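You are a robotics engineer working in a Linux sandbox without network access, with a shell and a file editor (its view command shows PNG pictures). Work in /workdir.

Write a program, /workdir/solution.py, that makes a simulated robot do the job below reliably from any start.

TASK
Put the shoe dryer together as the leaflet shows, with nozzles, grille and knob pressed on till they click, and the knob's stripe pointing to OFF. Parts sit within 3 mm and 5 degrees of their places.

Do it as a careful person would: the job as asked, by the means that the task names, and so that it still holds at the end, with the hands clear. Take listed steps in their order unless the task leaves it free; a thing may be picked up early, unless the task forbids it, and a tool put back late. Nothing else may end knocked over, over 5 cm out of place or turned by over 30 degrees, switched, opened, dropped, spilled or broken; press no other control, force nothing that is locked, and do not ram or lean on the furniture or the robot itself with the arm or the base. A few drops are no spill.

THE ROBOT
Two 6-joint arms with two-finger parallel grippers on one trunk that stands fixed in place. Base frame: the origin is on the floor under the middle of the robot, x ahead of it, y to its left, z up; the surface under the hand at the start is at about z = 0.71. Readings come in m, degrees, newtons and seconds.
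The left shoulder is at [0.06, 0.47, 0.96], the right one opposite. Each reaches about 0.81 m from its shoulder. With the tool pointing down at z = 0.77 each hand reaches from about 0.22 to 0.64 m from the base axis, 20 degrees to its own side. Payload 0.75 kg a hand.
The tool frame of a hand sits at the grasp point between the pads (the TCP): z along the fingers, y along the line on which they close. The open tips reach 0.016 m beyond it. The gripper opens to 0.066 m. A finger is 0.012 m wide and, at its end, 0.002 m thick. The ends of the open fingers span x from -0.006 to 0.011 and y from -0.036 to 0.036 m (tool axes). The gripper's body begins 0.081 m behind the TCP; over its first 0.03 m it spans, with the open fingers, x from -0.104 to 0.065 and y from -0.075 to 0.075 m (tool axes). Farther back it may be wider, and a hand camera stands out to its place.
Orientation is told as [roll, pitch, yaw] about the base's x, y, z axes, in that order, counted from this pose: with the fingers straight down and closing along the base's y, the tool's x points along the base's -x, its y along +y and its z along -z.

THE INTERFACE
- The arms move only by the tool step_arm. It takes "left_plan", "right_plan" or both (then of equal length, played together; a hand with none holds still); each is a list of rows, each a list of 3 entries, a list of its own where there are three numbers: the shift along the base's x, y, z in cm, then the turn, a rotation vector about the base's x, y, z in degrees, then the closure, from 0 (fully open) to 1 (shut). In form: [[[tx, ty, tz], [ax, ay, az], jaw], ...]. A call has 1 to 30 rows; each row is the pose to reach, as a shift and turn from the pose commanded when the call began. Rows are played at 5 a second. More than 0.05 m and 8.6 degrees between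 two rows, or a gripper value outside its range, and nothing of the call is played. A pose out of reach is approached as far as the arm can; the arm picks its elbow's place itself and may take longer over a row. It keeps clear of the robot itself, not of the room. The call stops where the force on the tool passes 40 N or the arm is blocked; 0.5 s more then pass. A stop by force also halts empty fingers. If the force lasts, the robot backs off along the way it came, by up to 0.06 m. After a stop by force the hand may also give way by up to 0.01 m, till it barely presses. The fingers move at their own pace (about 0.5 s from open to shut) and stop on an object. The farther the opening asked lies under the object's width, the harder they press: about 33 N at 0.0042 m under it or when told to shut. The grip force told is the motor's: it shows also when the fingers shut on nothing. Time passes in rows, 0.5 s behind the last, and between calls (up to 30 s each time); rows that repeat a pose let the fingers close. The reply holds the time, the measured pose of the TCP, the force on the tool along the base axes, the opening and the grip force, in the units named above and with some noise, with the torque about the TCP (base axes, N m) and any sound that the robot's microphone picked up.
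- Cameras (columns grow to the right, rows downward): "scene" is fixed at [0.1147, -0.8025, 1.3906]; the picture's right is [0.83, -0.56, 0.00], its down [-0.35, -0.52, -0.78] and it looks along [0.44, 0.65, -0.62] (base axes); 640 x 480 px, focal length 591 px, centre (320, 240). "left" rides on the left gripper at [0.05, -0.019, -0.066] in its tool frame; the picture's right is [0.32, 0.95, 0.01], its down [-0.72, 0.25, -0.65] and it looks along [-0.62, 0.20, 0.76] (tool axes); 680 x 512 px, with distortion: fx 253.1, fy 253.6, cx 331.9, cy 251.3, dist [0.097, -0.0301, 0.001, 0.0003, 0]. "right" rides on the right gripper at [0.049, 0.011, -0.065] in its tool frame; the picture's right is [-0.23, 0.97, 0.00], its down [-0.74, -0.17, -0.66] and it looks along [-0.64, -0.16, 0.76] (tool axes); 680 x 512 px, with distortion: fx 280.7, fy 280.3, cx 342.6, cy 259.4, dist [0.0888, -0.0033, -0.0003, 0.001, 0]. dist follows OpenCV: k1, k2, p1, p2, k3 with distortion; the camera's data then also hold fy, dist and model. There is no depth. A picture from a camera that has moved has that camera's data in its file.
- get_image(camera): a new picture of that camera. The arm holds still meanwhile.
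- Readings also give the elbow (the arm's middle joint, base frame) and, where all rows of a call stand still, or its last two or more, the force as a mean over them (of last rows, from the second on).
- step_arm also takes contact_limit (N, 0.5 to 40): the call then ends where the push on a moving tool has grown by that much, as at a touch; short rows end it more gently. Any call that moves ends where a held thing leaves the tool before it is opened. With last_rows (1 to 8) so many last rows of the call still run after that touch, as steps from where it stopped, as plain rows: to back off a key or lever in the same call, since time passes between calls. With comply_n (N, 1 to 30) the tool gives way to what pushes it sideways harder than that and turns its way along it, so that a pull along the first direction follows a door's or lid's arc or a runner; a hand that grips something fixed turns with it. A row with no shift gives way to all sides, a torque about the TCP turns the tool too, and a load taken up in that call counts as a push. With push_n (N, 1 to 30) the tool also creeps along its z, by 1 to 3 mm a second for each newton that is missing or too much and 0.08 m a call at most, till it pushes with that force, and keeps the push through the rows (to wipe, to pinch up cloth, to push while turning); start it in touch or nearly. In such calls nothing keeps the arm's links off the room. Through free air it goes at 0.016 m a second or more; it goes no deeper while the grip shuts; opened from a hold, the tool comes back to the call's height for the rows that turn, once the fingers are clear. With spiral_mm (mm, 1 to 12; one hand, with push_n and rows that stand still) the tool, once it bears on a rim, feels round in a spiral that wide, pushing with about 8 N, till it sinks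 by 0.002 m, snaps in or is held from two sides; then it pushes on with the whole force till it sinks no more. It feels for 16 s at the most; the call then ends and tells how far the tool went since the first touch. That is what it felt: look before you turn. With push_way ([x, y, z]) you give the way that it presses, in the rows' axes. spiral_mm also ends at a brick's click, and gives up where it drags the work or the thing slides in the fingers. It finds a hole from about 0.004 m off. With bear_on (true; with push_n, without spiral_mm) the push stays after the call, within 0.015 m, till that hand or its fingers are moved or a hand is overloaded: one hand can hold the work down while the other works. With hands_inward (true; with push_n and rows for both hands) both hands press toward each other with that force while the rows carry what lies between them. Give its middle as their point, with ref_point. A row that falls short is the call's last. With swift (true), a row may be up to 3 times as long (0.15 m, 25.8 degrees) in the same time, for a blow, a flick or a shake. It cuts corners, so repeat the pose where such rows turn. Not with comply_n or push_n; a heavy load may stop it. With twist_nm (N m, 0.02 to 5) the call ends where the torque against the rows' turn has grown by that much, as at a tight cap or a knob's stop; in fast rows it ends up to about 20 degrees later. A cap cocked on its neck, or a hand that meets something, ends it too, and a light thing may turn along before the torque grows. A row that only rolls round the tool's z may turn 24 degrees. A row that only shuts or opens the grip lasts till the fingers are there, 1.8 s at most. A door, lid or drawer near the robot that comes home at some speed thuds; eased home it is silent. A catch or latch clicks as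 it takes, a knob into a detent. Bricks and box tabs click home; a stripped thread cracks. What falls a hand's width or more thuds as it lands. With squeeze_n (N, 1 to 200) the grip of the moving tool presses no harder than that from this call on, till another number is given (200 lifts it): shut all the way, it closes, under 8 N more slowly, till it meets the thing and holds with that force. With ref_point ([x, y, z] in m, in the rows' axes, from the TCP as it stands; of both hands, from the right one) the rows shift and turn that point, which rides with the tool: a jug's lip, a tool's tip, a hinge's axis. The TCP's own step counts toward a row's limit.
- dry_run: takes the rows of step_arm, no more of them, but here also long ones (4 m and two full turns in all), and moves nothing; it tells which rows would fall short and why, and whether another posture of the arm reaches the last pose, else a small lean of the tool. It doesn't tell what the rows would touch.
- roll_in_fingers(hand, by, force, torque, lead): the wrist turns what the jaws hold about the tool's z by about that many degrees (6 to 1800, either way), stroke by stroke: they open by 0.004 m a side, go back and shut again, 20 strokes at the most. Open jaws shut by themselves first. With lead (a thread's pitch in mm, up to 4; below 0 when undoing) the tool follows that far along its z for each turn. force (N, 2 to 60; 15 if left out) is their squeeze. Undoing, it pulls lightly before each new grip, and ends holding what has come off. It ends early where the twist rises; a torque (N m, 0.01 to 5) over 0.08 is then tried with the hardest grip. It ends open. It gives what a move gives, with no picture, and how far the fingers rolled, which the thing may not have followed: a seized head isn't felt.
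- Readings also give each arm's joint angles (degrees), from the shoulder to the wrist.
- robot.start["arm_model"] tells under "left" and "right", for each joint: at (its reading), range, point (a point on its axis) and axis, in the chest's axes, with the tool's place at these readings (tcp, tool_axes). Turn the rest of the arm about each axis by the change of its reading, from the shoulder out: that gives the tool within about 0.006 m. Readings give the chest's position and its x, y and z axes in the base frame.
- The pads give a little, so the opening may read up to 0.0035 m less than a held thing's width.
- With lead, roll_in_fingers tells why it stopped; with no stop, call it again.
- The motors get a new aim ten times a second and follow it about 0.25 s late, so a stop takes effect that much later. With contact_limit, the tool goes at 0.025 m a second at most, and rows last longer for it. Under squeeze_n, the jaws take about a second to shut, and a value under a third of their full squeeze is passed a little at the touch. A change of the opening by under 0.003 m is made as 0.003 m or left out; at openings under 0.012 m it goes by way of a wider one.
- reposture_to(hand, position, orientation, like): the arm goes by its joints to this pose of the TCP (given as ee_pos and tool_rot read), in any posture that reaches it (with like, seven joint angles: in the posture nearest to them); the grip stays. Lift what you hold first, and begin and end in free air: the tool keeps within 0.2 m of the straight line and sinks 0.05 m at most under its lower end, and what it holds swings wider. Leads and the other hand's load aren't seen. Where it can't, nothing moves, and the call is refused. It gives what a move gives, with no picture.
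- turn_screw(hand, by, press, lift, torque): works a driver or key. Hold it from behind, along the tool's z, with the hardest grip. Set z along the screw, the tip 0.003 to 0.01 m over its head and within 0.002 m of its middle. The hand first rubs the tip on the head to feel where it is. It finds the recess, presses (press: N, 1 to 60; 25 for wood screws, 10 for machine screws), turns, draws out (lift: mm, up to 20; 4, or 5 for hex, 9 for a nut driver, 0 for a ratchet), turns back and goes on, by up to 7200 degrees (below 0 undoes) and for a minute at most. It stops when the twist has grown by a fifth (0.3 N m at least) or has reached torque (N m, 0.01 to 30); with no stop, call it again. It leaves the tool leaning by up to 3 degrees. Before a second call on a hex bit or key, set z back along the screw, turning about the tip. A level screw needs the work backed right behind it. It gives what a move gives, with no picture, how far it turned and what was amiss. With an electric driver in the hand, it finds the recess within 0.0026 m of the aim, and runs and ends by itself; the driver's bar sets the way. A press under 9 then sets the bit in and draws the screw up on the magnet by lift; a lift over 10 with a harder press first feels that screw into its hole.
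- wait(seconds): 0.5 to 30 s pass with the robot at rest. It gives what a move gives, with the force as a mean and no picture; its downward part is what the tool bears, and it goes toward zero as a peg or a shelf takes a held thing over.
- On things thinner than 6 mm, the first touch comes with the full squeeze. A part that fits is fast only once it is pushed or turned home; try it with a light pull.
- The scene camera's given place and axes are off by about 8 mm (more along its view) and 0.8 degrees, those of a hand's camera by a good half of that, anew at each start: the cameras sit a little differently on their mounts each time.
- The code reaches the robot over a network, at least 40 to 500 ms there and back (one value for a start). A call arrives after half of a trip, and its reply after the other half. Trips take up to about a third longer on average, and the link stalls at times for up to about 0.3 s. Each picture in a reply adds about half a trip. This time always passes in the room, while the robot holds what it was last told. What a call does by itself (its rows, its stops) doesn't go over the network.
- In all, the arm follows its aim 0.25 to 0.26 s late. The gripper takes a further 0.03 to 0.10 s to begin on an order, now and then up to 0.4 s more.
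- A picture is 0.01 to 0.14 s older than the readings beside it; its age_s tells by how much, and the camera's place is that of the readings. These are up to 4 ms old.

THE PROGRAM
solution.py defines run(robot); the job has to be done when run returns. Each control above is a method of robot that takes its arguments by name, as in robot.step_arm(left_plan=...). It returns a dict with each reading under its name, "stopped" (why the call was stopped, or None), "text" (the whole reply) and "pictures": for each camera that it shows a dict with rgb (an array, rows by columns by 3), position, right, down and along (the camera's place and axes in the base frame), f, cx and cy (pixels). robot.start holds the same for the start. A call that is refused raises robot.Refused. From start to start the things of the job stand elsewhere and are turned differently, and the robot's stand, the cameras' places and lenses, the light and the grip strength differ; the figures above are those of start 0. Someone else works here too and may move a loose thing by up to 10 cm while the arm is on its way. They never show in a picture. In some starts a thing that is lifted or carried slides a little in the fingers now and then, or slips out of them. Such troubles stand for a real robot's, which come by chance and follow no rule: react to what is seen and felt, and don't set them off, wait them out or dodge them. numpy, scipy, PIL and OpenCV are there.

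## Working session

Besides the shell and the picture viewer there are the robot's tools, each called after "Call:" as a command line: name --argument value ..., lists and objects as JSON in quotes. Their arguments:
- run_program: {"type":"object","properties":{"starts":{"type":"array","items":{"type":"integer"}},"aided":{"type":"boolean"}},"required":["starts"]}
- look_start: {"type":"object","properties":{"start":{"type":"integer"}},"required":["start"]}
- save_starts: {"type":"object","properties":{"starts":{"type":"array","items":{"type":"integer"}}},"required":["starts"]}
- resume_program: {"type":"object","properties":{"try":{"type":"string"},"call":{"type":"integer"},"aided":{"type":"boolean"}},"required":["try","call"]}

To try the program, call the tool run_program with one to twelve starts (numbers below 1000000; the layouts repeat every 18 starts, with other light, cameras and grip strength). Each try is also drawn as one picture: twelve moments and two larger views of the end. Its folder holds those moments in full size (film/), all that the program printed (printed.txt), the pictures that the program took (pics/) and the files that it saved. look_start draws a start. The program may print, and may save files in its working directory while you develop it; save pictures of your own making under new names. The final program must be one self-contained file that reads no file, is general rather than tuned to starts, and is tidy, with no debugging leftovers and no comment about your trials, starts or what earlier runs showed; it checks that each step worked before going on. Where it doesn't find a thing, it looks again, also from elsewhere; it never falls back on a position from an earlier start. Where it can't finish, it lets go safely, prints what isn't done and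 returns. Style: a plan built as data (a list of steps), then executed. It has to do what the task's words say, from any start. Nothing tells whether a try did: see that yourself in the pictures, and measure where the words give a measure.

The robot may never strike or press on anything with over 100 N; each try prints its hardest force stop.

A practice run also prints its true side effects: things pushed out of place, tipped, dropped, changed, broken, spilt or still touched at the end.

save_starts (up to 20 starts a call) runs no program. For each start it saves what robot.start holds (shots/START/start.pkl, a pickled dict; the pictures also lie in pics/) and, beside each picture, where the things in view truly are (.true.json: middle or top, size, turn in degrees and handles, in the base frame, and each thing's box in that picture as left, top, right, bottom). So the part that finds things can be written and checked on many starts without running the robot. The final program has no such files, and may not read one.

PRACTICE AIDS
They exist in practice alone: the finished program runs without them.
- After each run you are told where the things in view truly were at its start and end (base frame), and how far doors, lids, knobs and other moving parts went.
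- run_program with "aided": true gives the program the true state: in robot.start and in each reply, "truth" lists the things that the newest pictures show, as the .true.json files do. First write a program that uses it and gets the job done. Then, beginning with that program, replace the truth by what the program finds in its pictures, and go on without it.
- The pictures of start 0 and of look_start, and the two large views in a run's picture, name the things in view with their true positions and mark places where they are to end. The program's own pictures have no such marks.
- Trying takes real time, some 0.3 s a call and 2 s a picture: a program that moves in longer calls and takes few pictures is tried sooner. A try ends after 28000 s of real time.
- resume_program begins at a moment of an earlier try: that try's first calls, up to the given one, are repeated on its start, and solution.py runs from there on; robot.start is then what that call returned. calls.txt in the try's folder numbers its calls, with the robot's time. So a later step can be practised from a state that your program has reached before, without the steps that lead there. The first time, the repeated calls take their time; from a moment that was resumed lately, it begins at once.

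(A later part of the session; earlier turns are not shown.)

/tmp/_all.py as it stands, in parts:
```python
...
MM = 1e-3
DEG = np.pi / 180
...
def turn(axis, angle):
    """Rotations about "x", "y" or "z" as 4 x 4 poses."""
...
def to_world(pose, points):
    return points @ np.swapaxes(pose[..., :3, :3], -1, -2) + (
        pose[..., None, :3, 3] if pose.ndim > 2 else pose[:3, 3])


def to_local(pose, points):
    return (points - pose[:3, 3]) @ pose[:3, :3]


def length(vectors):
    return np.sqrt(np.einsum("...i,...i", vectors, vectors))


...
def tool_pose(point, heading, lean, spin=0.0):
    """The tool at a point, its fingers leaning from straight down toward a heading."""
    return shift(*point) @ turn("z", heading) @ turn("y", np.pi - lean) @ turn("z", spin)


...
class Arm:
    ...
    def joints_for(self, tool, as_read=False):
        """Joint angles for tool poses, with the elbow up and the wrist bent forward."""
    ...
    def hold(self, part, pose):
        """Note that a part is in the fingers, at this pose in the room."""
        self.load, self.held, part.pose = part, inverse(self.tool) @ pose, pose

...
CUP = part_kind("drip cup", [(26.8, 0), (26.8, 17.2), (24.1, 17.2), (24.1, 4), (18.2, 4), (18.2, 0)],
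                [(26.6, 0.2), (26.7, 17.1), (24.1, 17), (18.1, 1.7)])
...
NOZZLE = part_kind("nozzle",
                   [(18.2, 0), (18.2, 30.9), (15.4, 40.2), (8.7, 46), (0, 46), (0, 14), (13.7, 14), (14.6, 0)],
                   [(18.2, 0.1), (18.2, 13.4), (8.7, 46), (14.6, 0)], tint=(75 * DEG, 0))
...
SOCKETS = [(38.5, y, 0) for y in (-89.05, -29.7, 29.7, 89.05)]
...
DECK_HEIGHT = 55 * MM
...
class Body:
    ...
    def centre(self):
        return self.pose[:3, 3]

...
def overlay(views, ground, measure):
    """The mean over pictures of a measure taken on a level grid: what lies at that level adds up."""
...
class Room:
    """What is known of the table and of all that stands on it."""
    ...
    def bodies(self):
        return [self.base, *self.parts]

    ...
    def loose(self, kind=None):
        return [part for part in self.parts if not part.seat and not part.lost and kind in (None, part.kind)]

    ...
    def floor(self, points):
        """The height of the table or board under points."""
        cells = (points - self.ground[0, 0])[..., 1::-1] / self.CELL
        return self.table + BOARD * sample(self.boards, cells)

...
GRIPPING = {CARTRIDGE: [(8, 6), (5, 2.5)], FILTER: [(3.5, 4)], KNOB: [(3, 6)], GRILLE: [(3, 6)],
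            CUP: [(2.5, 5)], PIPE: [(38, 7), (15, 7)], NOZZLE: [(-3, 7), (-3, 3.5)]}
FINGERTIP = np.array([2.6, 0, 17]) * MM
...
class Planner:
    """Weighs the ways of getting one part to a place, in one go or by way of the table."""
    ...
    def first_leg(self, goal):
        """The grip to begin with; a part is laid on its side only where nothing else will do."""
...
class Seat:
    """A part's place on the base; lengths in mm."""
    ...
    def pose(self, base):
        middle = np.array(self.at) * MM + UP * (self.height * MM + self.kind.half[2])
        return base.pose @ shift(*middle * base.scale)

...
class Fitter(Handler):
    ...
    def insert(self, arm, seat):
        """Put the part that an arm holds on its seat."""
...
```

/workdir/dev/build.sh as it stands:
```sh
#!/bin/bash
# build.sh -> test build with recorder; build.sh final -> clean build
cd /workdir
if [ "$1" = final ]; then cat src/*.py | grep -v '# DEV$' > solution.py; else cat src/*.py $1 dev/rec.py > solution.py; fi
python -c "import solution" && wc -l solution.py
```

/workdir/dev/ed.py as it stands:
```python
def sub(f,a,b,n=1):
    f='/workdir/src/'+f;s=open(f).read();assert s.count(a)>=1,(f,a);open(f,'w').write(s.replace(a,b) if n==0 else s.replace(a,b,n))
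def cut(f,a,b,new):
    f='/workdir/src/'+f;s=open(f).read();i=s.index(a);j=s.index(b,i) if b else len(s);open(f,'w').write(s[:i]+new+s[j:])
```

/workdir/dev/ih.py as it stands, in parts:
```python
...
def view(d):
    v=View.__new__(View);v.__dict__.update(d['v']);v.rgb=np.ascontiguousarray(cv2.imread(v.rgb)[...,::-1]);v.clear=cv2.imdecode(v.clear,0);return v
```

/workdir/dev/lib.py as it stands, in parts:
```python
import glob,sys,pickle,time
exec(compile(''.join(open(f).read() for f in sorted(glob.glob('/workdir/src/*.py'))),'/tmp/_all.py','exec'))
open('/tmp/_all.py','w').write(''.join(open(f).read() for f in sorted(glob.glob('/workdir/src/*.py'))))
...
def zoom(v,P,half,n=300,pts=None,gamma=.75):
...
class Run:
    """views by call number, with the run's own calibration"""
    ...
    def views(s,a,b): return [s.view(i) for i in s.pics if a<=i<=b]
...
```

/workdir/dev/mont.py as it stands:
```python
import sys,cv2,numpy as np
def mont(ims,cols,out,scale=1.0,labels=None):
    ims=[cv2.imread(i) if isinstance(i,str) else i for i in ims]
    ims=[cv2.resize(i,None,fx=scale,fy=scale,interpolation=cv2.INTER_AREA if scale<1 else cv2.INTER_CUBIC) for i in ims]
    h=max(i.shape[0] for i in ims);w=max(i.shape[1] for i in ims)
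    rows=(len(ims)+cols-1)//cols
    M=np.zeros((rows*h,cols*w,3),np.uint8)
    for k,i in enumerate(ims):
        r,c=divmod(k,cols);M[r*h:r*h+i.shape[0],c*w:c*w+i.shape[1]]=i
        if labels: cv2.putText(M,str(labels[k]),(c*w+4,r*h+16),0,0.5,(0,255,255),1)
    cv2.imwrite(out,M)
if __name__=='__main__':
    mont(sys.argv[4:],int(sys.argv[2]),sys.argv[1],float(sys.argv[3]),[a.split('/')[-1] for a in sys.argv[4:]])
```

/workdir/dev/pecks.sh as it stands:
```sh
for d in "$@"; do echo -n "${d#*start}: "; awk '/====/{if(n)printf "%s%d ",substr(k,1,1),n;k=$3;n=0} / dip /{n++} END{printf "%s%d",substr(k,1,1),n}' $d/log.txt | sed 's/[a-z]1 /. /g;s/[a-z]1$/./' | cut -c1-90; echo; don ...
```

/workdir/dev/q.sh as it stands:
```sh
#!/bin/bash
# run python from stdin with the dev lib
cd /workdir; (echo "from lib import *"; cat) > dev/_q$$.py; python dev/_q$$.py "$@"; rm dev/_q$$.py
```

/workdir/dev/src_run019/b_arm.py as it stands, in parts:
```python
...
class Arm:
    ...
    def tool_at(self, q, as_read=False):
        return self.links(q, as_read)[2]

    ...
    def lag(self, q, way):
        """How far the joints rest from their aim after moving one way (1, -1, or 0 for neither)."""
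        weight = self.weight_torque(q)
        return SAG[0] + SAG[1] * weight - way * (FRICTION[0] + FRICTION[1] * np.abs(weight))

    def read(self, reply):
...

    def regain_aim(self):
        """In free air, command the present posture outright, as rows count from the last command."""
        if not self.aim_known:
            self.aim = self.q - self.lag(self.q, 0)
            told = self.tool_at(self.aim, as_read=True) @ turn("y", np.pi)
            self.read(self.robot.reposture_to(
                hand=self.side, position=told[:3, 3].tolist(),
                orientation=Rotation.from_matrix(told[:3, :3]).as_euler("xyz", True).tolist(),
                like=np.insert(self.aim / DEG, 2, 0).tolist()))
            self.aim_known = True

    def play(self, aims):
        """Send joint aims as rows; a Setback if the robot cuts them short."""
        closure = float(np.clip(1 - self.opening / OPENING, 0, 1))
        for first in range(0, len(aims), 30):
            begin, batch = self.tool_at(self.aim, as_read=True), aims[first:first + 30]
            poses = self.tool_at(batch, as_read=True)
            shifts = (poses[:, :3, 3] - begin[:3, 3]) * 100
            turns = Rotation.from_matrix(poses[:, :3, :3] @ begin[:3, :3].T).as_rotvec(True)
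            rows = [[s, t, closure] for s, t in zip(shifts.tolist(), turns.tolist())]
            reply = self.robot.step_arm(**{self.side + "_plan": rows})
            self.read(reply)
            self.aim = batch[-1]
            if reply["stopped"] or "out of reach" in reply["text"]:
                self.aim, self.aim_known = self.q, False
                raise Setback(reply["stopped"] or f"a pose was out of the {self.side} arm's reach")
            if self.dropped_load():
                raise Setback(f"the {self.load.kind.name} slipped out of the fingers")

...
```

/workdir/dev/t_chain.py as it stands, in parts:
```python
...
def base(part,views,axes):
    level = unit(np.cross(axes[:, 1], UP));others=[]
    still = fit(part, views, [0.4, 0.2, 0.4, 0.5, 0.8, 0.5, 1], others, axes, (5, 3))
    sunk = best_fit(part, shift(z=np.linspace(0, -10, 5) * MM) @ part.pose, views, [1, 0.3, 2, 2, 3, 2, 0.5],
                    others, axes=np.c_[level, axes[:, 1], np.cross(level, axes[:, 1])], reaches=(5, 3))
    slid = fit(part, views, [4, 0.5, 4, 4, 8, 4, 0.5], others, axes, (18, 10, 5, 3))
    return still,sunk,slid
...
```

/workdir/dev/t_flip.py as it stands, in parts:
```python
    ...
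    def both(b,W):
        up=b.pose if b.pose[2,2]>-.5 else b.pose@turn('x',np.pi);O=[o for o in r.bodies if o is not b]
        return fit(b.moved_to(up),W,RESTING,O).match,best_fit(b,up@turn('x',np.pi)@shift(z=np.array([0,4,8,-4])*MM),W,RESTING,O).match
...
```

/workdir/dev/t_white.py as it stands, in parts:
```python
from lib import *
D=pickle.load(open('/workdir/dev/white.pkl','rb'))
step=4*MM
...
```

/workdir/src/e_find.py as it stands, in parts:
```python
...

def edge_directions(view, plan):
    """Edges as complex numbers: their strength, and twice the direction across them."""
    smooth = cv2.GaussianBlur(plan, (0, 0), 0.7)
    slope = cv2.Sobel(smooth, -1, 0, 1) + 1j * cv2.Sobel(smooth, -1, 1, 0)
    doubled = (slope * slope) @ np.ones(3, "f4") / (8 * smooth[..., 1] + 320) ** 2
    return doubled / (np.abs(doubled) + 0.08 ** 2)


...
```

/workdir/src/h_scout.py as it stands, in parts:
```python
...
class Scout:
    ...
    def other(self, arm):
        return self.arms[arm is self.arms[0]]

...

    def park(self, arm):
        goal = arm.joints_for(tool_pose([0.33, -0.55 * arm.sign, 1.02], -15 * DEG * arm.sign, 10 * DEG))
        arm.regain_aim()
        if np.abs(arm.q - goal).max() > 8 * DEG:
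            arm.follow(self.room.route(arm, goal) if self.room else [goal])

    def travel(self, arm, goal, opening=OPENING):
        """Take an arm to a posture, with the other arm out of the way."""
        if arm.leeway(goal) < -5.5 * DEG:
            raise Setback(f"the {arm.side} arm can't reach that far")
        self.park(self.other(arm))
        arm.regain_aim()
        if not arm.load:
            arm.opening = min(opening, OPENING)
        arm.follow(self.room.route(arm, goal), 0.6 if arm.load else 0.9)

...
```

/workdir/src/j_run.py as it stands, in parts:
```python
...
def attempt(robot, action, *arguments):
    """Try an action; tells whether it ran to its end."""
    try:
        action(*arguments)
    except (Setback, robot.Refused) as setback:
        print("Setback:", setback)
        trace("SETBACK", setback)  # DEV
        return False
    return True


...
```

```bash
cd /workdir && dev/q.sh <<'E'
r=Run('020_start76')
for i in range(616,624):
    n,kw,x=r.R[i];print(i,n,x.get('right_ee_pos'),x.get('right_tool_rot'),x.get('left_gripper_width'),x.get('stopped'))
V=[r.view(i) for i in (546,548,559,587,608,645) if i in r.pics];print([v.call for v in V])
P=[b for b in r.bodies if b.kind is NOZZLE and b.centre[0]>.5 and b.centre[1]>0][0].centre
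cl=[k for k in r.K if k[1]=='room'][0][2][4].data;cl=cl[length(cl-P)<.12];print(len(cl),P,r.base.centre[2]-DECK_HEIGHT*r.base.scale,cl[:,2].min() if len(cl) else 0,cl[:,2].max() if len(cl) else 0)
Z=[zoom(v,P,.08,420,cl) for v in V];Z+=[0*Z[0]]*(6-len(Z))
cv2.imwrite('/tmp/a.png',np.vstack([np.hstack(Z[:3]),np.hstack(Z[3:])]))
r=Run('020_start94')
for i,(n,kw,x) in enumerate(r.R):
    if isinstance(x,dict) and 'out of reach' in x.get('text',''):
        print(i,x['text'][:300])
        for j in range(i-1,i+4): print(j,r.R[j][0],r.R[j][2].get('right_ee_pos'),r.R[j][2].get('left_joint angles'))
E
grep -B14 -A3 "out of the" runs/020_start94/log.txt | cut -c1-120
```

```text
616 step_arm [0.3332, -0.5528, 1.0219] [-1.8, -10.7, -15.3] 0.0423 None
617 step_arm [0.3332, -0.5528, 1.0219] [-1.8, -10.7, -15.3] 0.0423 None
618 step_arm [0.3332, -0.5528, 1.0219] [-1.8, -10.7, -15.3] 0.0423 None
619 step_arm [0.3337, -0.5531, 1.0219] [-1.8, -10.8, -15.3] 0.0357 stopped in row 4 (left hand): the held thing left the tool; the commanded pose is now the measured one
620 step_arm [0.3332, -0.5533, 1.0218] [-1.9, -10.7, -15.3] 0.0448 None
621 step_arm [0.3332, -0.5533, 1.0218] [-1.9, -10.7, -15.3] 0.0448 None
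622 reposture_to [0.3332, -0.5533, 1.0218] [-1.9, -10.7, -15.3] 0.0448 None
623 step_arm [0.3332, -0.5532, 1.0218] [-1.9, -10.7, -15.3] 0.0448 None
[546, 548, 559, 587, 608, 645]
381 [ 0.56  0.34  0.73] 0.7076623406489005 0.7264814958974879 0.7420223217414993
551 time_s: 1257.7
left_ee_pos: [0.5686, 0.335, 0.749]
left_tool_rot: [-7.9, -8.5, -3.4]
left_wrist_force: [0.2, -0.5, 5.1]
left_mean force: [-1.0, -0.27, 4.26]
left_moment: [0.13, 0.02, 0.03]
left_gripper_width: 0.0445
left_grasp_force: 0.1
left_joint angles: [12.4, 45.4, 0.0, 82.3, 9.6, 43.1, 1.9]
lef
550 get_image None None
551 step_arm [0.3314, -0.5528, 1.0206] [12.4, 45.4, 0.0, 82.3, 9.6, 43.1, 1.9]
552 step_arm [0.3314, -0.5528, 1.0206] [12.5, 45.3, 0.0, 82.3, 9.4, 43.1, 2.0]
553 step_arm [0.3314, -0.5528, 1.0206] [12.6, 31.5, 0.0, 82.7, 8.0, 55.2, 4.4]
554 reposture_to [0.3314, -0.5528, 1.0206] [12.6, 31.5, 0.0, 82.7, 8.0, 55.2, 4.4]
534 dryer 0.45 0.69 787
534 RESULT pipe [ 0.43 -0.04  0.24] 0.67 0.66 [ 0.40 -0.03  0.32]
534 ==== nozzle left lean 96.00 cost 5.70 relay
539 examined [ 0.08  0.06 -0.36] 0.25 89.32 0.60 205
541 seen [-0.04  0.28 -0.04] 0.10 0.65 145
543 seen [-0.17 -0.39  0.16] 0.04 0.64 172
544 settle [ 6.41  0.33 13.21] [-0.25 -1.26 -0.43  0.13  0.55 -0.07]
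545 settle [ 7.41  0.14 12.91] [-0.17 -1.23 -0.38 -0.09  0.14  0.42]
546 settle [ 8.30  1.59 12.20] [-0.27 -1.20 -0.28 -0.31 -0.25  0.23]
547 settle [ 8.19  1.46 12.30] [-0.31 -1.20 -0.28 -0.09 -0.20 -0.27]
548 settle [ 7.58 -0.57 12.00] [-0.12 -1.19 -0.22  0.05 -0.29 -0.28]
549 settle [ 7.58 -0.57 12.00] [-0.12 -1.19 -0.22  0.05 -0.29 -0.28]
550 seen [-1.02 -2.77 -0.05] 2.75 0.65 184
550 SETBACK the fingers did not get round the nozzle
551 SETBACK a pose was out of the left arm's reach
564 dryer 0.27 0.69 2349
564 review [0.68 0.69 0.73 0.75 0.00 0.57 0.74 0.71 0.72 0.73 0.70 0.68]
564 ==== nozzle left lean 90.00 cost 7.10 relay
```

View /tmp/a.png

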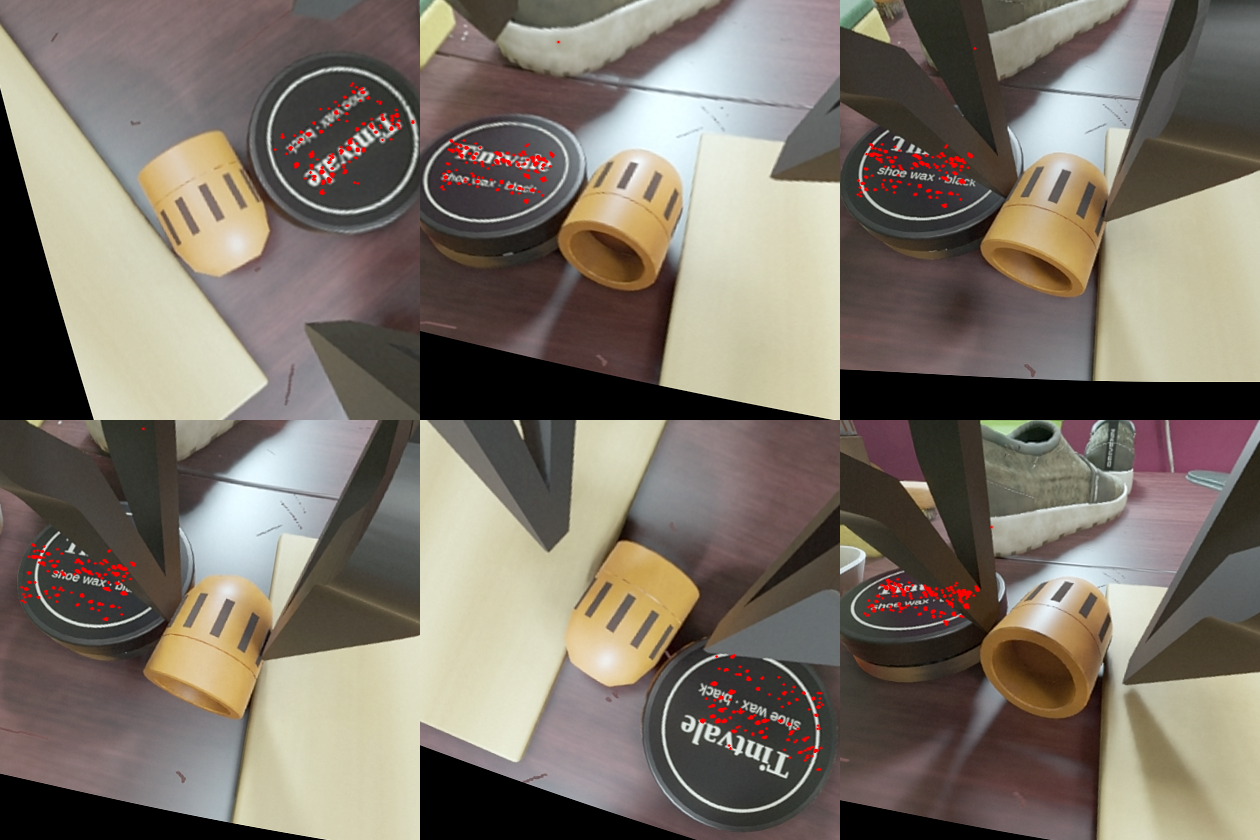

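```bash
cd /workdir && awk '$1>=800' runs/020_start76/log.txt | grep -E "====|SETBACK|RESULT|closed|STUCK|LOST|found" | cut -c1-140; echo; awk '$1>=800 && / settle /' runs/020_start76/log.txt | awk 'NR%7==0' | cut -c1-100; echo; grep -B12 -A8 SETBACK runs/020_start81/log.txt | grep -v rated | cut -c1-130; echo; grep -B5 -A22 SETBACK runs/020_start92/log.txt | grep -v rated | cut -c1-130; dev/q.sh <<'E'
r=Run('020_start94');print(r.R[551][2]['text'][-420:])
E
```

```text
803 closed 36.40 37.56
845 STUCK [1.36 0.12 8.07] 15.04
855 STUCK [ 4.32 -1.57 13.64] 0.21
865 STUCK [ 3.77 -0.94 15.43] 0.26
873 RESULT nozzle [ 6.92  8.93 18.72] 0.22 0.53 [ 6.92  8.93 18.72]
873 SETBACK the nozzle does not sit right
882 ==== nozzle right lean 36.00 cost 0.55 seat
898 closed 36.00 37.56
941 RESULT nozzle [0.64 0.32 0.23] 0.46 0.47 [0.76 0.74 0.71]
941 ==== nozzle right lean 24.00 cost 0.37 seat
961 SETBACK stopped in row 4 (right hand): the held thing left the tool; the commanded pose is now the measured one
973 ==== nozzle right lean 24.00 cost 0.39 seat
984 closed 36.00 37.56
1007 RESULT nozzle [ 0.44 -0.14  0.17] 0.57 0.57 [ 0.49 -0.08  0.54]

815 settle [ 3.52 -0.03  6.03] [-0.09  0.05 -1.25 -0.89  0.60  0.71]
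892 settle [ 0.54 -1.59 -3.86] [-0.28  0.81 -1.03  0.26  1.21 -0.32]
907 settle [ 1.97 -0.98 -1.35] [-0.27  0.71 -1.26  0.37  1.18 -0.48]
919 settle [ 1.69 -1.24  2.57] [-0.19  0.17 -0.91  0.01  0.99 -0.24]
952 settle [ 5.31 -0.49 -1.66] [ 0.33  0.76 -1.48 -1.41  0.13  1.57]
959 settle [ 3.31 -2.10 -0.52] [-0.01  0.45 -1.04 -1.10  0.33  1.35]
995 settle [0.85 0.56 3.72] [-0.02 -0.07 -0.54  0.08  0.41 -0.01]

73 found knob [ 31.98 -19.16  73.03] 1 0.63
73 ==== cartridge right lean 40.00 cost 1.01 seat
77 examined [-0.19 -0.41 -0.33] 0.73 1.02 0.56 129
79 seen [ 0.31  0.51 -0.05] 0.30 0.59 71
81 seen [ 0.10 -0.02 -0.06] 0.33 0.62 90
82 settle [0.82 0.33 0.29] [ 0.02  0.01 -0.07  0.23 -0.01 -0.31]
83 seen [-0.13 -0.39  0.00] 0.29 0.59 113
84 closed 14.40 15.05
86 inhand [-3.62 -0.00 16.17] 0.59 0.59 0.57 [0.15 0.33 0.09] 0.17 14.40 
88 dryer 4.44 0.09 216
97 dryer 1.03 0.11 995
97 review []
97 SETBACK the cartridge can't be set down as it is held
100 inhand [-3.30  0.08 16.34] 0.54 0.56 0.57 [-0.27 -0.00 -0.10] 0.14 14.40 
103 inhand [-3.02  0.01 16.39] 0.46 0.50 0.51 [ 0.23  0.04 -0.10] 0.26 14.40 
105 push 3 [ 0.61  0.02 -0.50] [-3.6, -3.2, 5.7] 
106 push 0 [ 0.79  0.18 -0.10] [-0.3, -0.6, -0.1] 
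118 dryer 0.13 0.67 995
118 review []
118 ==== cartridge left lean 15.00 cost 0.15 seat
122 examined [-0.60 -0.19 -0.13] 0.78 0.58 0.61 138

376 push 2 [ 0.53  0.91 21.56] [4.5, 3.0, 3.6] 
378 push 4 [0.54 0.86 0.45] [1.8, 0.0, 6.0] 
379 push 0 [0.40 1.05 0.24] [2.4, 2.1, -0.6] 
385 dryer 0.71 0.68 954
385 RESULT drip cup [ 0.82 -0.70  0.13] 0.73 0.73 [ 0.83 -0.64  0.87]
385 SETBACK no drip cup within reach was found
396 dryer 1.10 0.71 1951
396 review [0.00 0.61 0.75 0.64 0.75 0.72 0.67]
406 found drip cup [ 34.73 -21.15  72.48] 0 0.67
406 ==== drip cup right lean 30.00 cost 1.97 seat
410 examined [-0.07 -0.18 -0.04] 0.09 0.40 0.70 348
412 seen [-0.07 -0.36  0.18] 0.42 0.64 198
414 seen [-0.20  0.16  0.29] 0.33 0.56 231
415 settle [ 0.75 -0.48 -0.93] [-0.14  0.09  0.03  0.08 -0.21 -0.18]
416 seen [-0.33  0.12  0.07] 0.25 0.47 264
417 closed 49.40 52.17
419 inhand [ 2.24 -0.00 13.70] 0.49 0.49 0.49 [-0.14 -0.10  0.15] 0.06 49.20 
422 dryer 0.54 0.71 318
424 inhand [ 2.06  0.13 13.63] 0.63 0.64 0.27 [ 0.01 -0.26 -0.28] 0.91 49.20 
425 settle [ 0.29 -0.05 -0.09] [-0.07  0.18 -0.38  0.08  0.38 -0.06]
426 dip 0 [-0.09 -0.09 -3.81]
427 push 2 [ 0.12 -0.89 17.01] [2.3, 2.3, 2.4] 
429 push 4 [0.34 0.06 0.27] [-1.2, -2.0, 7.0] 
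430 push 0 [-0.28 -0.01 -0.07] [-4.4, -2.8, -1.4] 
437 dryer 0.42 0.68 1127
437 RESULT drip cup [0.78 0.14 0.05] 0.72 0.72 [0.79 0.00 0.23]
437 ==== pipe left lean 48.00 cost 1.61 seat
[4.7, -1.5, 0.4]
right_mean force: [4.98, -0.84, 0.24]
right_moment: [-0.01, -0.12, 0.0]
right_gripper_width: 0.066
right_grasp_force: 0.1
right_joint angles: [-15.8, -20.3, 0.0, 119.0, -1.8, 71.1, 0.0]
right_elbow: [0.0131, -0.4569, 1.2622]
left joints allow a turn about the tool's z of: [170.0, -170.0]
chest position: [-0.0, 0.0001, 0.96]
chest axes: [[1.0, 0.0, 0.0002], [0.0, 1.0, 0.0001], [-0.0002, -0.0001, 1.0]]
```

```bash
cd /workdir && grep -E "found drip|LOST" runs/020_start92/log.txt; dev/q.sh <<'E'
r=Run('020_start94');t=r.R[551][2]['text'];k=t.index('out of reach');print(t[k-200:k+250])
r=Run('020_start92');K=[k for k in r.K if k[1]=='room'][0][2]
room=Room(r.base);room.parts=r.bodies[1:];room.boards,room.flat,room.clutter=K[2:5]
cup=min(room.loose(CUP),key=lambda b:length(b.centre[:2]-[.347,-.21]));print(cup.centre,cup.pose[:3,2],room.table,room.floor(cup.centre))
im=cv2.resize(room.boards*120,None,fx=2.5,fy=2.5,interpolation=0);im=cv2.cvtColor(im,cv2.COLOR_GRAY2BGR)
V=r.views(0,75)
rgb=np.dstack([overlay(V,room.ground,lambda v,p:p[...,k]) for k in(2,1,0)]).clip(0,255).astype('u1');rgb=cv2.resize(rgb,None,fx=2.5,fy=2.5)
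cs,_=cv2.findContours(im[...,0].copy(),cv2.RETR_LIST,cv2.CHAIN_APPROX_NONE);cv2.drawContours(rgb,cs,-1,(0,0,255),1)
for b in room.parts: cv2.circle(rgb,tuple(((b.centre-room.ground[0,0])[1::-1]/room.CELL*2.5).astype(int).tolist()),3,(255,0,0),-1)
cv2.imwrite('/tmp/a.png',rgb)
E
```

```text
73 found drip cup [50.76 14.98 73.39] 1 0.77
73 found drip cup [47.67 26.03 73.36] 0 0.75
73 found drip cup [ 47.33 -32.24  73.31] 0 0.73
73 found drip cup [ 34.70 -21.07  72.07] 176 0.57
406 found drip cup [ 34.73 -21.15  72.48] 0 0.67
 -0.27, 4.26]
left_moment: [0.13, 0.02, 0.03]
left_gripper_width: 0.0445
left_grasp_force: 0.1
left_joint angles: [12.4, 45.4, 0.0, 82.3, 9.6, 43.1, 1.9]
left_elbow: [0.3089, 0.415, 1.1278]
left hand out of reach, approached as far as the arm can: row 1 (row 1: the arm can't take that pose from this posture; short by 0.0 m and 3.0 degrees)
right_ee_pos: [0.3314, -0.5528, 1.0206]
right_tool_rot: [-1.8, -10.3, -15.2]
right_wrist_force: [4.7, -1.5, 
[ 0.35 -0.21  0.72] [ 0.01 -0.07 -1.00] 0.7181012408109065 0.7181012408109065
```

View /tmp/a.png

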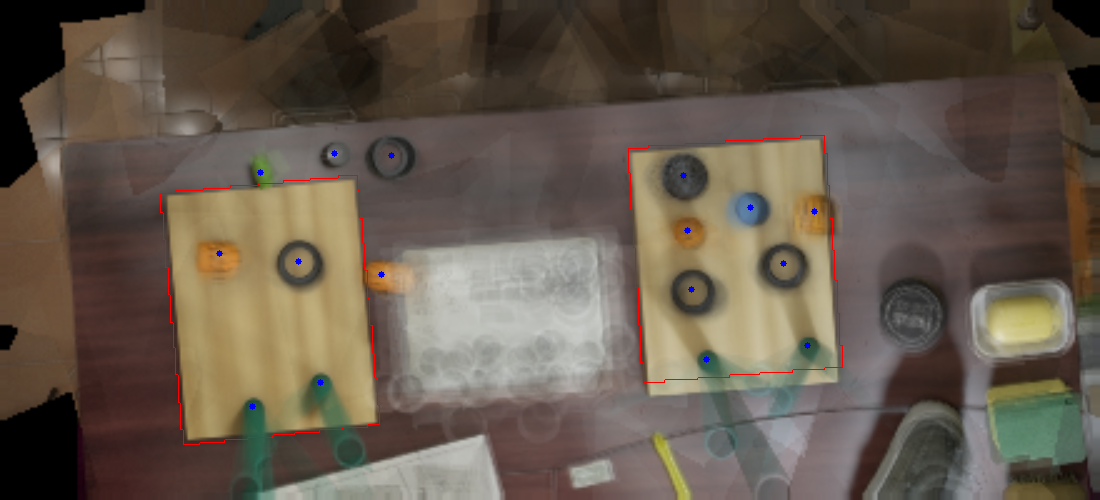

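```bash
cd /workdir && python - <<'E'
import sys;sys.path.insert(0,'/workdir/dev')
from ed import *
cut('b_arm.py','    def regain_aim(self):','    def play(self, aims):','''    def regain_aim(self):
        """In free air, command the present posture outright, as rows count from the last command."""
        self.aim = self.q - self.lag(self.q, 0)
        told = self.tool_at(self.aim, as_read=True) @ turn("y", np.pi)
        self.read(self.robot.reposture_to(
            hand=self.side, position=told[:3, 3].tolist(),
            orientation=Rotation.from_matrix(told[:3, :3]).as_euler("xyz", True).tolist(),
            like=np.insert(self.aim / DEG, 2, 0).tolist()))
        self.aim_known = True

''')
E
sed -n '/def regain_aim/,/def glide/p' src/b_arm.py | head -20; grep -n "regain_aim\|aim_known" src/*.py; cat dev/ed.py
```

```text
    def regain_aim(self):
        """In free air, command the present posture outright, as rows count from the last command."""
        self.aim = self.q - self.lag(self.q, 0)
        told = self.tool_at(self.aim, as_read=True) @ turn("y", np.pi)
        self.read(self.robot.reposture_to(
            hand=self.side, position=told[:3, 3].tolist(),
            orientation=Rotation.from_matrix(told[:3, :3]).as_euler("xyz", True).tolist(),
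            like=np.insert(self.aim / DEG, 2, 0).tolist()))
        self.aim_known = True

    def play(self, aims):
        """Send joint aims as rows; a Setback if the robot cuts them short."""
        closure = float(np.clip(1 - self.opening / OPENING, 0, 1))
        for first in range(0, len(aims), 30):
            begin, batch = self.tool_at(self.aim, as_read=True), aims[first:first + 30]
            poses = self.tool_at(batch, as_read=True)
            shifts = (poses[:, :3, 3] - begin[:3, 3]) * 100
            turns = Rotation.from_matrix(poses[:, :3, :3] @ begin[:3, :3].T).as_rotvec(True)
            rows = [[s, t, closure] for s, t in zip(shifts.tolist(), turns.tolist())]
            reply = self.robot.step_arm(**{self.side + "_plan": rows})
src/b_arm.py:23:        self.aim, self.aim_known = None, False      # the commanded joints
src/b_arm.py:115:    def regain_aim(self):
src/b_arm.py:123:        self.aim_known = True
src/b_arm.py:138:                self.aim, self.aim_known = self.q, False
src/h_scout.py:27:        arm.regain_aim()
src/h_scout.py:36:        arm.regain_aim()
def sub(f,a,b,n=1):
    f='/workdir/src/'+f;s=open(f).read();assert s.count(a)>=1,(f,a);open(f,'w').write(s.replace(a,b) if n==0 else s.replace(a,b,n))
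def cut(f,a,b,new):
    f='/workdir/src/'+f;s=open(f).read();i=s.index(a);j=s.index(b,i) if b else len(s);open(f,'w').write(s[:i]+new+s[j:])
```

```bash
cd /workdir && cat > dev/t_tin.py <<'E'
from lib import *
for run in('020_start76','020_start94','014_start22','014_start40'):
    r=Run(run);K=[k for k in r.K if k[1]=='room'][-1][2]
    room=Room(r.base);room.parts=[b for b in r.bodies if b.kind is NOZZLE];room.boards,room.flat,room.clutter=K[2:5]
    part=[b for b in room.parts if b.centre[0]>.5 and b.centre[1]>0][0]
    cl=room.clutter.data;cl=cl[length(cl-part.centre)<.1];print(run,len(cl),to_local(part.pose,np.median(cl,0))/MM)
    for G in([(-3,7),(-3,3.5)],[(-3,7),(-3,3.5),(-13,5)],[(-13,5)],[(-15,4)]):
        GRIPPING[NOZZLE]=G
        goal=Seat(NOZZLE,SOCKETS[1],102.4,13).pose(room.base)
        g=Planner(room,list(r.arms.values()),part).first_leg(goal)
        print('  ',G,'%.2f'%g.cost,g.direct,g.slack,'lean %.0f'%(np.arccos(-g.hold[2,2])/DEG),'tip',to_world(g.hold,FINGERTIP)/MM)
E
python dev/t_tin.py
```

```text
020_start76 380 [  2.71  51.59   4.00]
   [(-3, 7), (-3, 3.5)] 5.69 False 0.016 lean 96 tip [ 6.86 -1.21 -2.27]
   [(-3, 7), (-3, 3.5), (-13, 5)] 5.69 False 0.016 lean 96 tip [ 6.86 -1.21 -2.27]
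   [(-13, 5)] 5.69 False 0.016 lean 96 tip [  4.90  -0.86 -12.48]
   [(-15, 4)] 5.69 False 0.016 lean 96 tip [  3.92  -0.69 -14.58]
020_start94 505 [-0.36 63.23  3.06]
   [(-3, 7), (-3, 3.5)] 5.70 False 0.016 lean 96 tip [ 6.86 -1.21 -2.27]
   [(-3, 7), (-3, 3.5), (-13, 5)] 5.70 False 0.016 lean 96 tip [ 6.86 -1.21 -2.27]
   [(-13, 5)] 5.70 False 0.016 lean 96 tip [  4.90  -0.86 -12.48]
   [(-15, 4)] 5.69 False 0.016 lean 96 tip [  3.98   0.00 -14.58]
014_start22 358 [-1.69 57.83  2.63]
   [(-3, 7), (-3, 3.5)] 5.70 False 0.016 lean 96 tip [ 6.86 -1.21 -2.27]
   [(-3, 7), (-3, 3.5), (-13, 5)] 5.70 False 0.016 lean 96 tip [ 6.86 -1.21 -2.27]
   [(-13, 5)] 5.69 False 0.016 lean 96 tip [  4.97   0.00 -12.48]
   [(-15, 4)] 5.69 False 0.016 lean 96 tip [  3.98   0.00 -14.58]
014_start40 489 [-2.68 60.11  4.16]
   [(-3, 7), (-3, 3.5)] 5.70 False 0.016 lean 96 tip [ 6.86 -1.21 -2.27]
   [(-3, 7), (-3, 3.5), (-13, 5)] 5.70 False 0.016 lean 96 tip [ 6.86 -1.21 -2.27]
   [(-13, 5)] 5.69 False 0.016 lean 96 tip [  4.97   0.00 -12.48]
   [(-15, 4)] 5.69 False 0.016 lean 96 tip [  3.98   0.00 -14.58]
```

```bash
cd /workdir && python - <<'E'
import sys;sys.path.insert(0,'/workdir/dev')
from ed import *
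sub('h_scout.py','''    def park(self, arm):
        goal = arm.joints_for(tool_pose([0.33, -0.55 * arm.sign, 1.02], -15 * DEG * arm.sign, 10 * DEG))
        arm.regain_aim()
''','''    def regain_aims(self):
        """A stop of one arm changes the commanded poses of both."""
        if not all(arm.aim_known for arm in self.arms):
            for arm in self.arms:
                arm.regain_aim()

    def park(self, arm):
        goal = arm.joints_for(tool_pose([0.33, -0.55 * arm.sign, 1.02], -15 * DEG * arm.sign, 10 * DEG))
        self.regain_aims()
''')
sub('h_scout.py','''        self.park(self.other(arm))
        arm.regain_aim()
''','''        self.park(self.other(arm))
''')
E
grep -h REFUSED runs/0[12]*/log.txt | cut -c1-200 | sort | uniq -c | sort -rn | head; bash dev/pecks.sh runs/020_* runs/019_* 2>&1 | tail -30
```

```text
95: . . k2 g2 . . d2 . . . . . . . . .

96: . . k3 g2 . d2 . . . . . . . . n2 .

97: . . . g2 . . . . . . . . . . n2 .

76: 0

77: . . . . . . . . . . . . . . . n2

78: . . k2 g3 d2 . d3 d3 . . . . . . . n2

79: . . . . d2 . . . . . . . n2 . . .

80: . . k2 . d4 d4 . d2 . . . . . . . n2

81: c2 . . g2 . d3 d3 . . . . . . . . n2

82: . . . g2 . . d2 d3 . . . . . . . .

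83: . . . . . . . . . . . . . . n3 .

84: . . . . d2 . . d2 . . . . . . . n2

85: . . . . . . . . . . . . . . . n2

86: . . . g2 . d2 d2 . . . . . n4 . . .

87: . f3 . . . d2 . . . . . . . . . .
```

```bash
cd /workdir && python - <<'E'
import sys,glob;sys.path.insert(0,'/workdir/dev')
from ed import *
sub('j_run.py','''    except (Setback, robot.Refused) as setback:
''','''    except (Setback, robot.Refused, ValueError) as setback:     # the last: pictures showed too little to go by
''')
F=sorted(glob.glob('/workdir/src/*.py'))
for f in F:
    s=open(f).read().strip('\n');open(f,'w').write(s+('\n' if f==F[-1] else '\n\n\n'))
E
bash dev/build.sh final; cat > dev/lint.py <<'E'
import ast,re,collections,builtins
s=open('/workdir/solution.py').read();L=s.split('\n');T=ast.parse(s)
for i,l in enumerate(L,1):
    if len(l)>120: print('long',i,len(l))
    if l!=l.rstrip(): print('trail',i)
    if re.search(r'trace\(|keep\(|DEV|_ROBOT|open\(|truth|\bstart \d',l): print('left',i,l)
if '\n\n\n\n' in s: print('3 blanks')
words=collections.Counter(re.findall(r'\w+',s))
for n in ast.walk(T):
    if isinstance(n,(ast.FunctionDef,ast.ClassDef)):
        uses=sum(isinstance(m,ast.Name) and m.id==n.name or isinstance(m,ast.Attribute) and m.attr==n.name for m in ast.walk(T))
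        if not uses and n.name not in('run','__init__'): print('unused',n.name)
    if isinstance(n,ast.FunctionDef):
        st={m.id for m in ast.walk(n) if isinstance(m,ast.Name) and isinstance(m.ctx,ast.Store)}|{a.arg for a in n.args.args}
        ld={m.id for m in ast.walk(n) if isinstance(m,ast.Name) and isinstance(m.ctx,ast.Load)}
        for x in st-ld-{'_','self'}: print('unused local',n.name,x)
ld={m.id for m in ast.walk(T) if isinstance(m,ast.Name) and isinstance(m.ctx,ast.Load)}
for n in T.body:
    if isinstance(n,ast.Assign):
        for m in ast.walk(n):
            if isinstance(m,ast.Name) and isinstance(m.ctx,ast.Store) and m.id not in ld: print('unused global',m.id)
    if isinstance(n,(ast.FunctionDef,ast.ClassDef)):
        first=min([n.lineno]+[d.lineno for d in n.decorator_list])
        if L[first-2] or (L[first-3] and not L[first-3].startswith('# --')): print('spacing',n.name)
al={m.attr for m in ast.walk(T) if isinstance(m,ast.Attribute) and isinstance(m.ctx,ast.Load)}
for m in ast.walk(T):
    if isinstance(m,ast.Attribute) and isinstance(m.ctx,ast.Store) and m.attr not in al: print('unused attr',m.attr)
defined={m.id for m in ast.walk(T) if isinstance(m,ast.Name) and isinstance(m.ctx,ast.Store)}|{m.arg for m in ast.walk(T) if isinstance(m,ast.arg)}|{m.name for m in ast.walk(T) if isinstance(m,(ast.FunctionDef,ast.ClassDef,ast.ExceptHandler))}|{(m.asname or m.name) for m in ast.walk(T) if isinstance(m,ast.alias)}|set(dir(builtins))
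print('undefined',ld-defined)
E
python dev/lint.py; grep -n "print(" solution.py; grep -n "#" solution.py | grep -v "# ----" | cut -c1-175
```

```text
2070 solution.py
unused local edge_directions view
unused local dryer_guesses layer
undefined set()
2053:        print("Setback:", setback)
2069:        print("The hands could not be taken clear.")
2070:    print("Not done: " + "; ".join(step.name for step in undone) if undone else "The shoe dryer is assembled.")
103:STIFFNESS = np.array([140.0, 235, 335, 78, 105, 10])      # N m / rad
104:# How far the joints hang under their aim and trail it: always, and per N m of the arm's weight.
117:        self.aim, self.aim_known = None, False      # the commanded joints
118:        self.opening = OPENING      # the fingers go to it with the next rows
119:        self.load = self.held = None        # the part in the fingers, and its pose in the tool's frame
122:        self.white, self.wood = np.ones(3, "f4"), 0.33      # how its camera shows these
326:# Cross-sections of a finger: z, its x range, and its y range outward from the pad.
634:    tint: tuple = None          # hue and least saturation (0: more than wood's); None for grey
635:    two_ended: bool = False     # fits either way up
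674:# The base's own frame lies in the middle of its deck, with x toward the sockets.
695:    shown: int = 0              # how many edge points the last fit looked for
696:    match: float = 0.0          # the share of them that it found
697:    seat: "Seat" = None         # where it sits on the base
698:    lost: bool = False          # it is no longer at its pose
699:    doubts: int = 0             # how often it has seemed so in this place
752:PIXEL = 1 / 300     # the angle in which edge offsets are counted
866:WORK_AREA = ((0.16, -0.68), (0.6, 1.32))     # corner and size
867:RESTING = [9, 9, 6, 15, 15, 25, 0]           # the leeway for fitting a part that lies about
1093:# The hand as balls (x, y, z, radius) in the tool's axes; a finger's y counts outward from its pad.
1102:# The left half of the robot's trunk, as boxes: middle and half size.
1147:        self.gone = []          # parts as they were thought to lie before they were found anew
1148:        self.snags = []         # tool poses at which the present job has gone wrong
1183:            # A pipe's ends look alike; its top lies toward where it has fallen.
1325:# Where on its axis a part is gripped, and how far the fingertips reach past that point, in mm.
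1329:TAKING, LEAVING = 16 * MM, 9 * MM       # how much wider than a part the fingers open
1338:    hold: np.ndarray = None     # the tool's pose in the part's frame
1339:    goal: np.ndarray = None     # where the part is to go
1340:    slack: float = TAKING       # how much wider than the part the fingers open
1341:    direct: bool = True         # whether the goal is its seat
1493:# Poses of the right tool for the first pictures: x, y, z, then heading, lean and facing in degrees.
1669:        for slack in (grip.slack, 4 * MM, -1.5 * MM):       # draws a finger off a neighbour that it lands on
1791:    at: tuple               # on the deck
1792:    height: float           # of the part's underside over the deck
1793:    entry: float            # how far above that the part meets its seat
1794:    force: float = 4        # the least push that it gets, N
1795:    short: float = 0        # how far above home the fingers may have to let go
1796:    tight: bool = False     # it may bind as soon as it enters
1820:# Tries at finding a seat's mouth: the offset outward from the shoulder and sideways (mm), and how much the
1821:# arm wavers (degrees).  An arm that is held up creeps outward, so most of them begin farther in.
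1824:PUSHES = (4, 9, 14, 18, 3, 22, 26)      # N; the pause frees a part that has jammed
2018:    setbacks: int = 0       # since it last worked
2052:    except (Setback, robot.Refused, ValueError) as setback:     # the last: pictures showed too little to go by
```

```bash
cd /workdir && sed -i 's/^def edge_directions(view, plan):/def edge_directions(_, plan):/' src/e_find.py && bash dev/build.sh final && python dev/lint.py && rm -rf dev/src_run021 && cp -r src dev/src_run021
```

```text
2070 solution.py
unused local dryer_guesses layer
undefined set()
```

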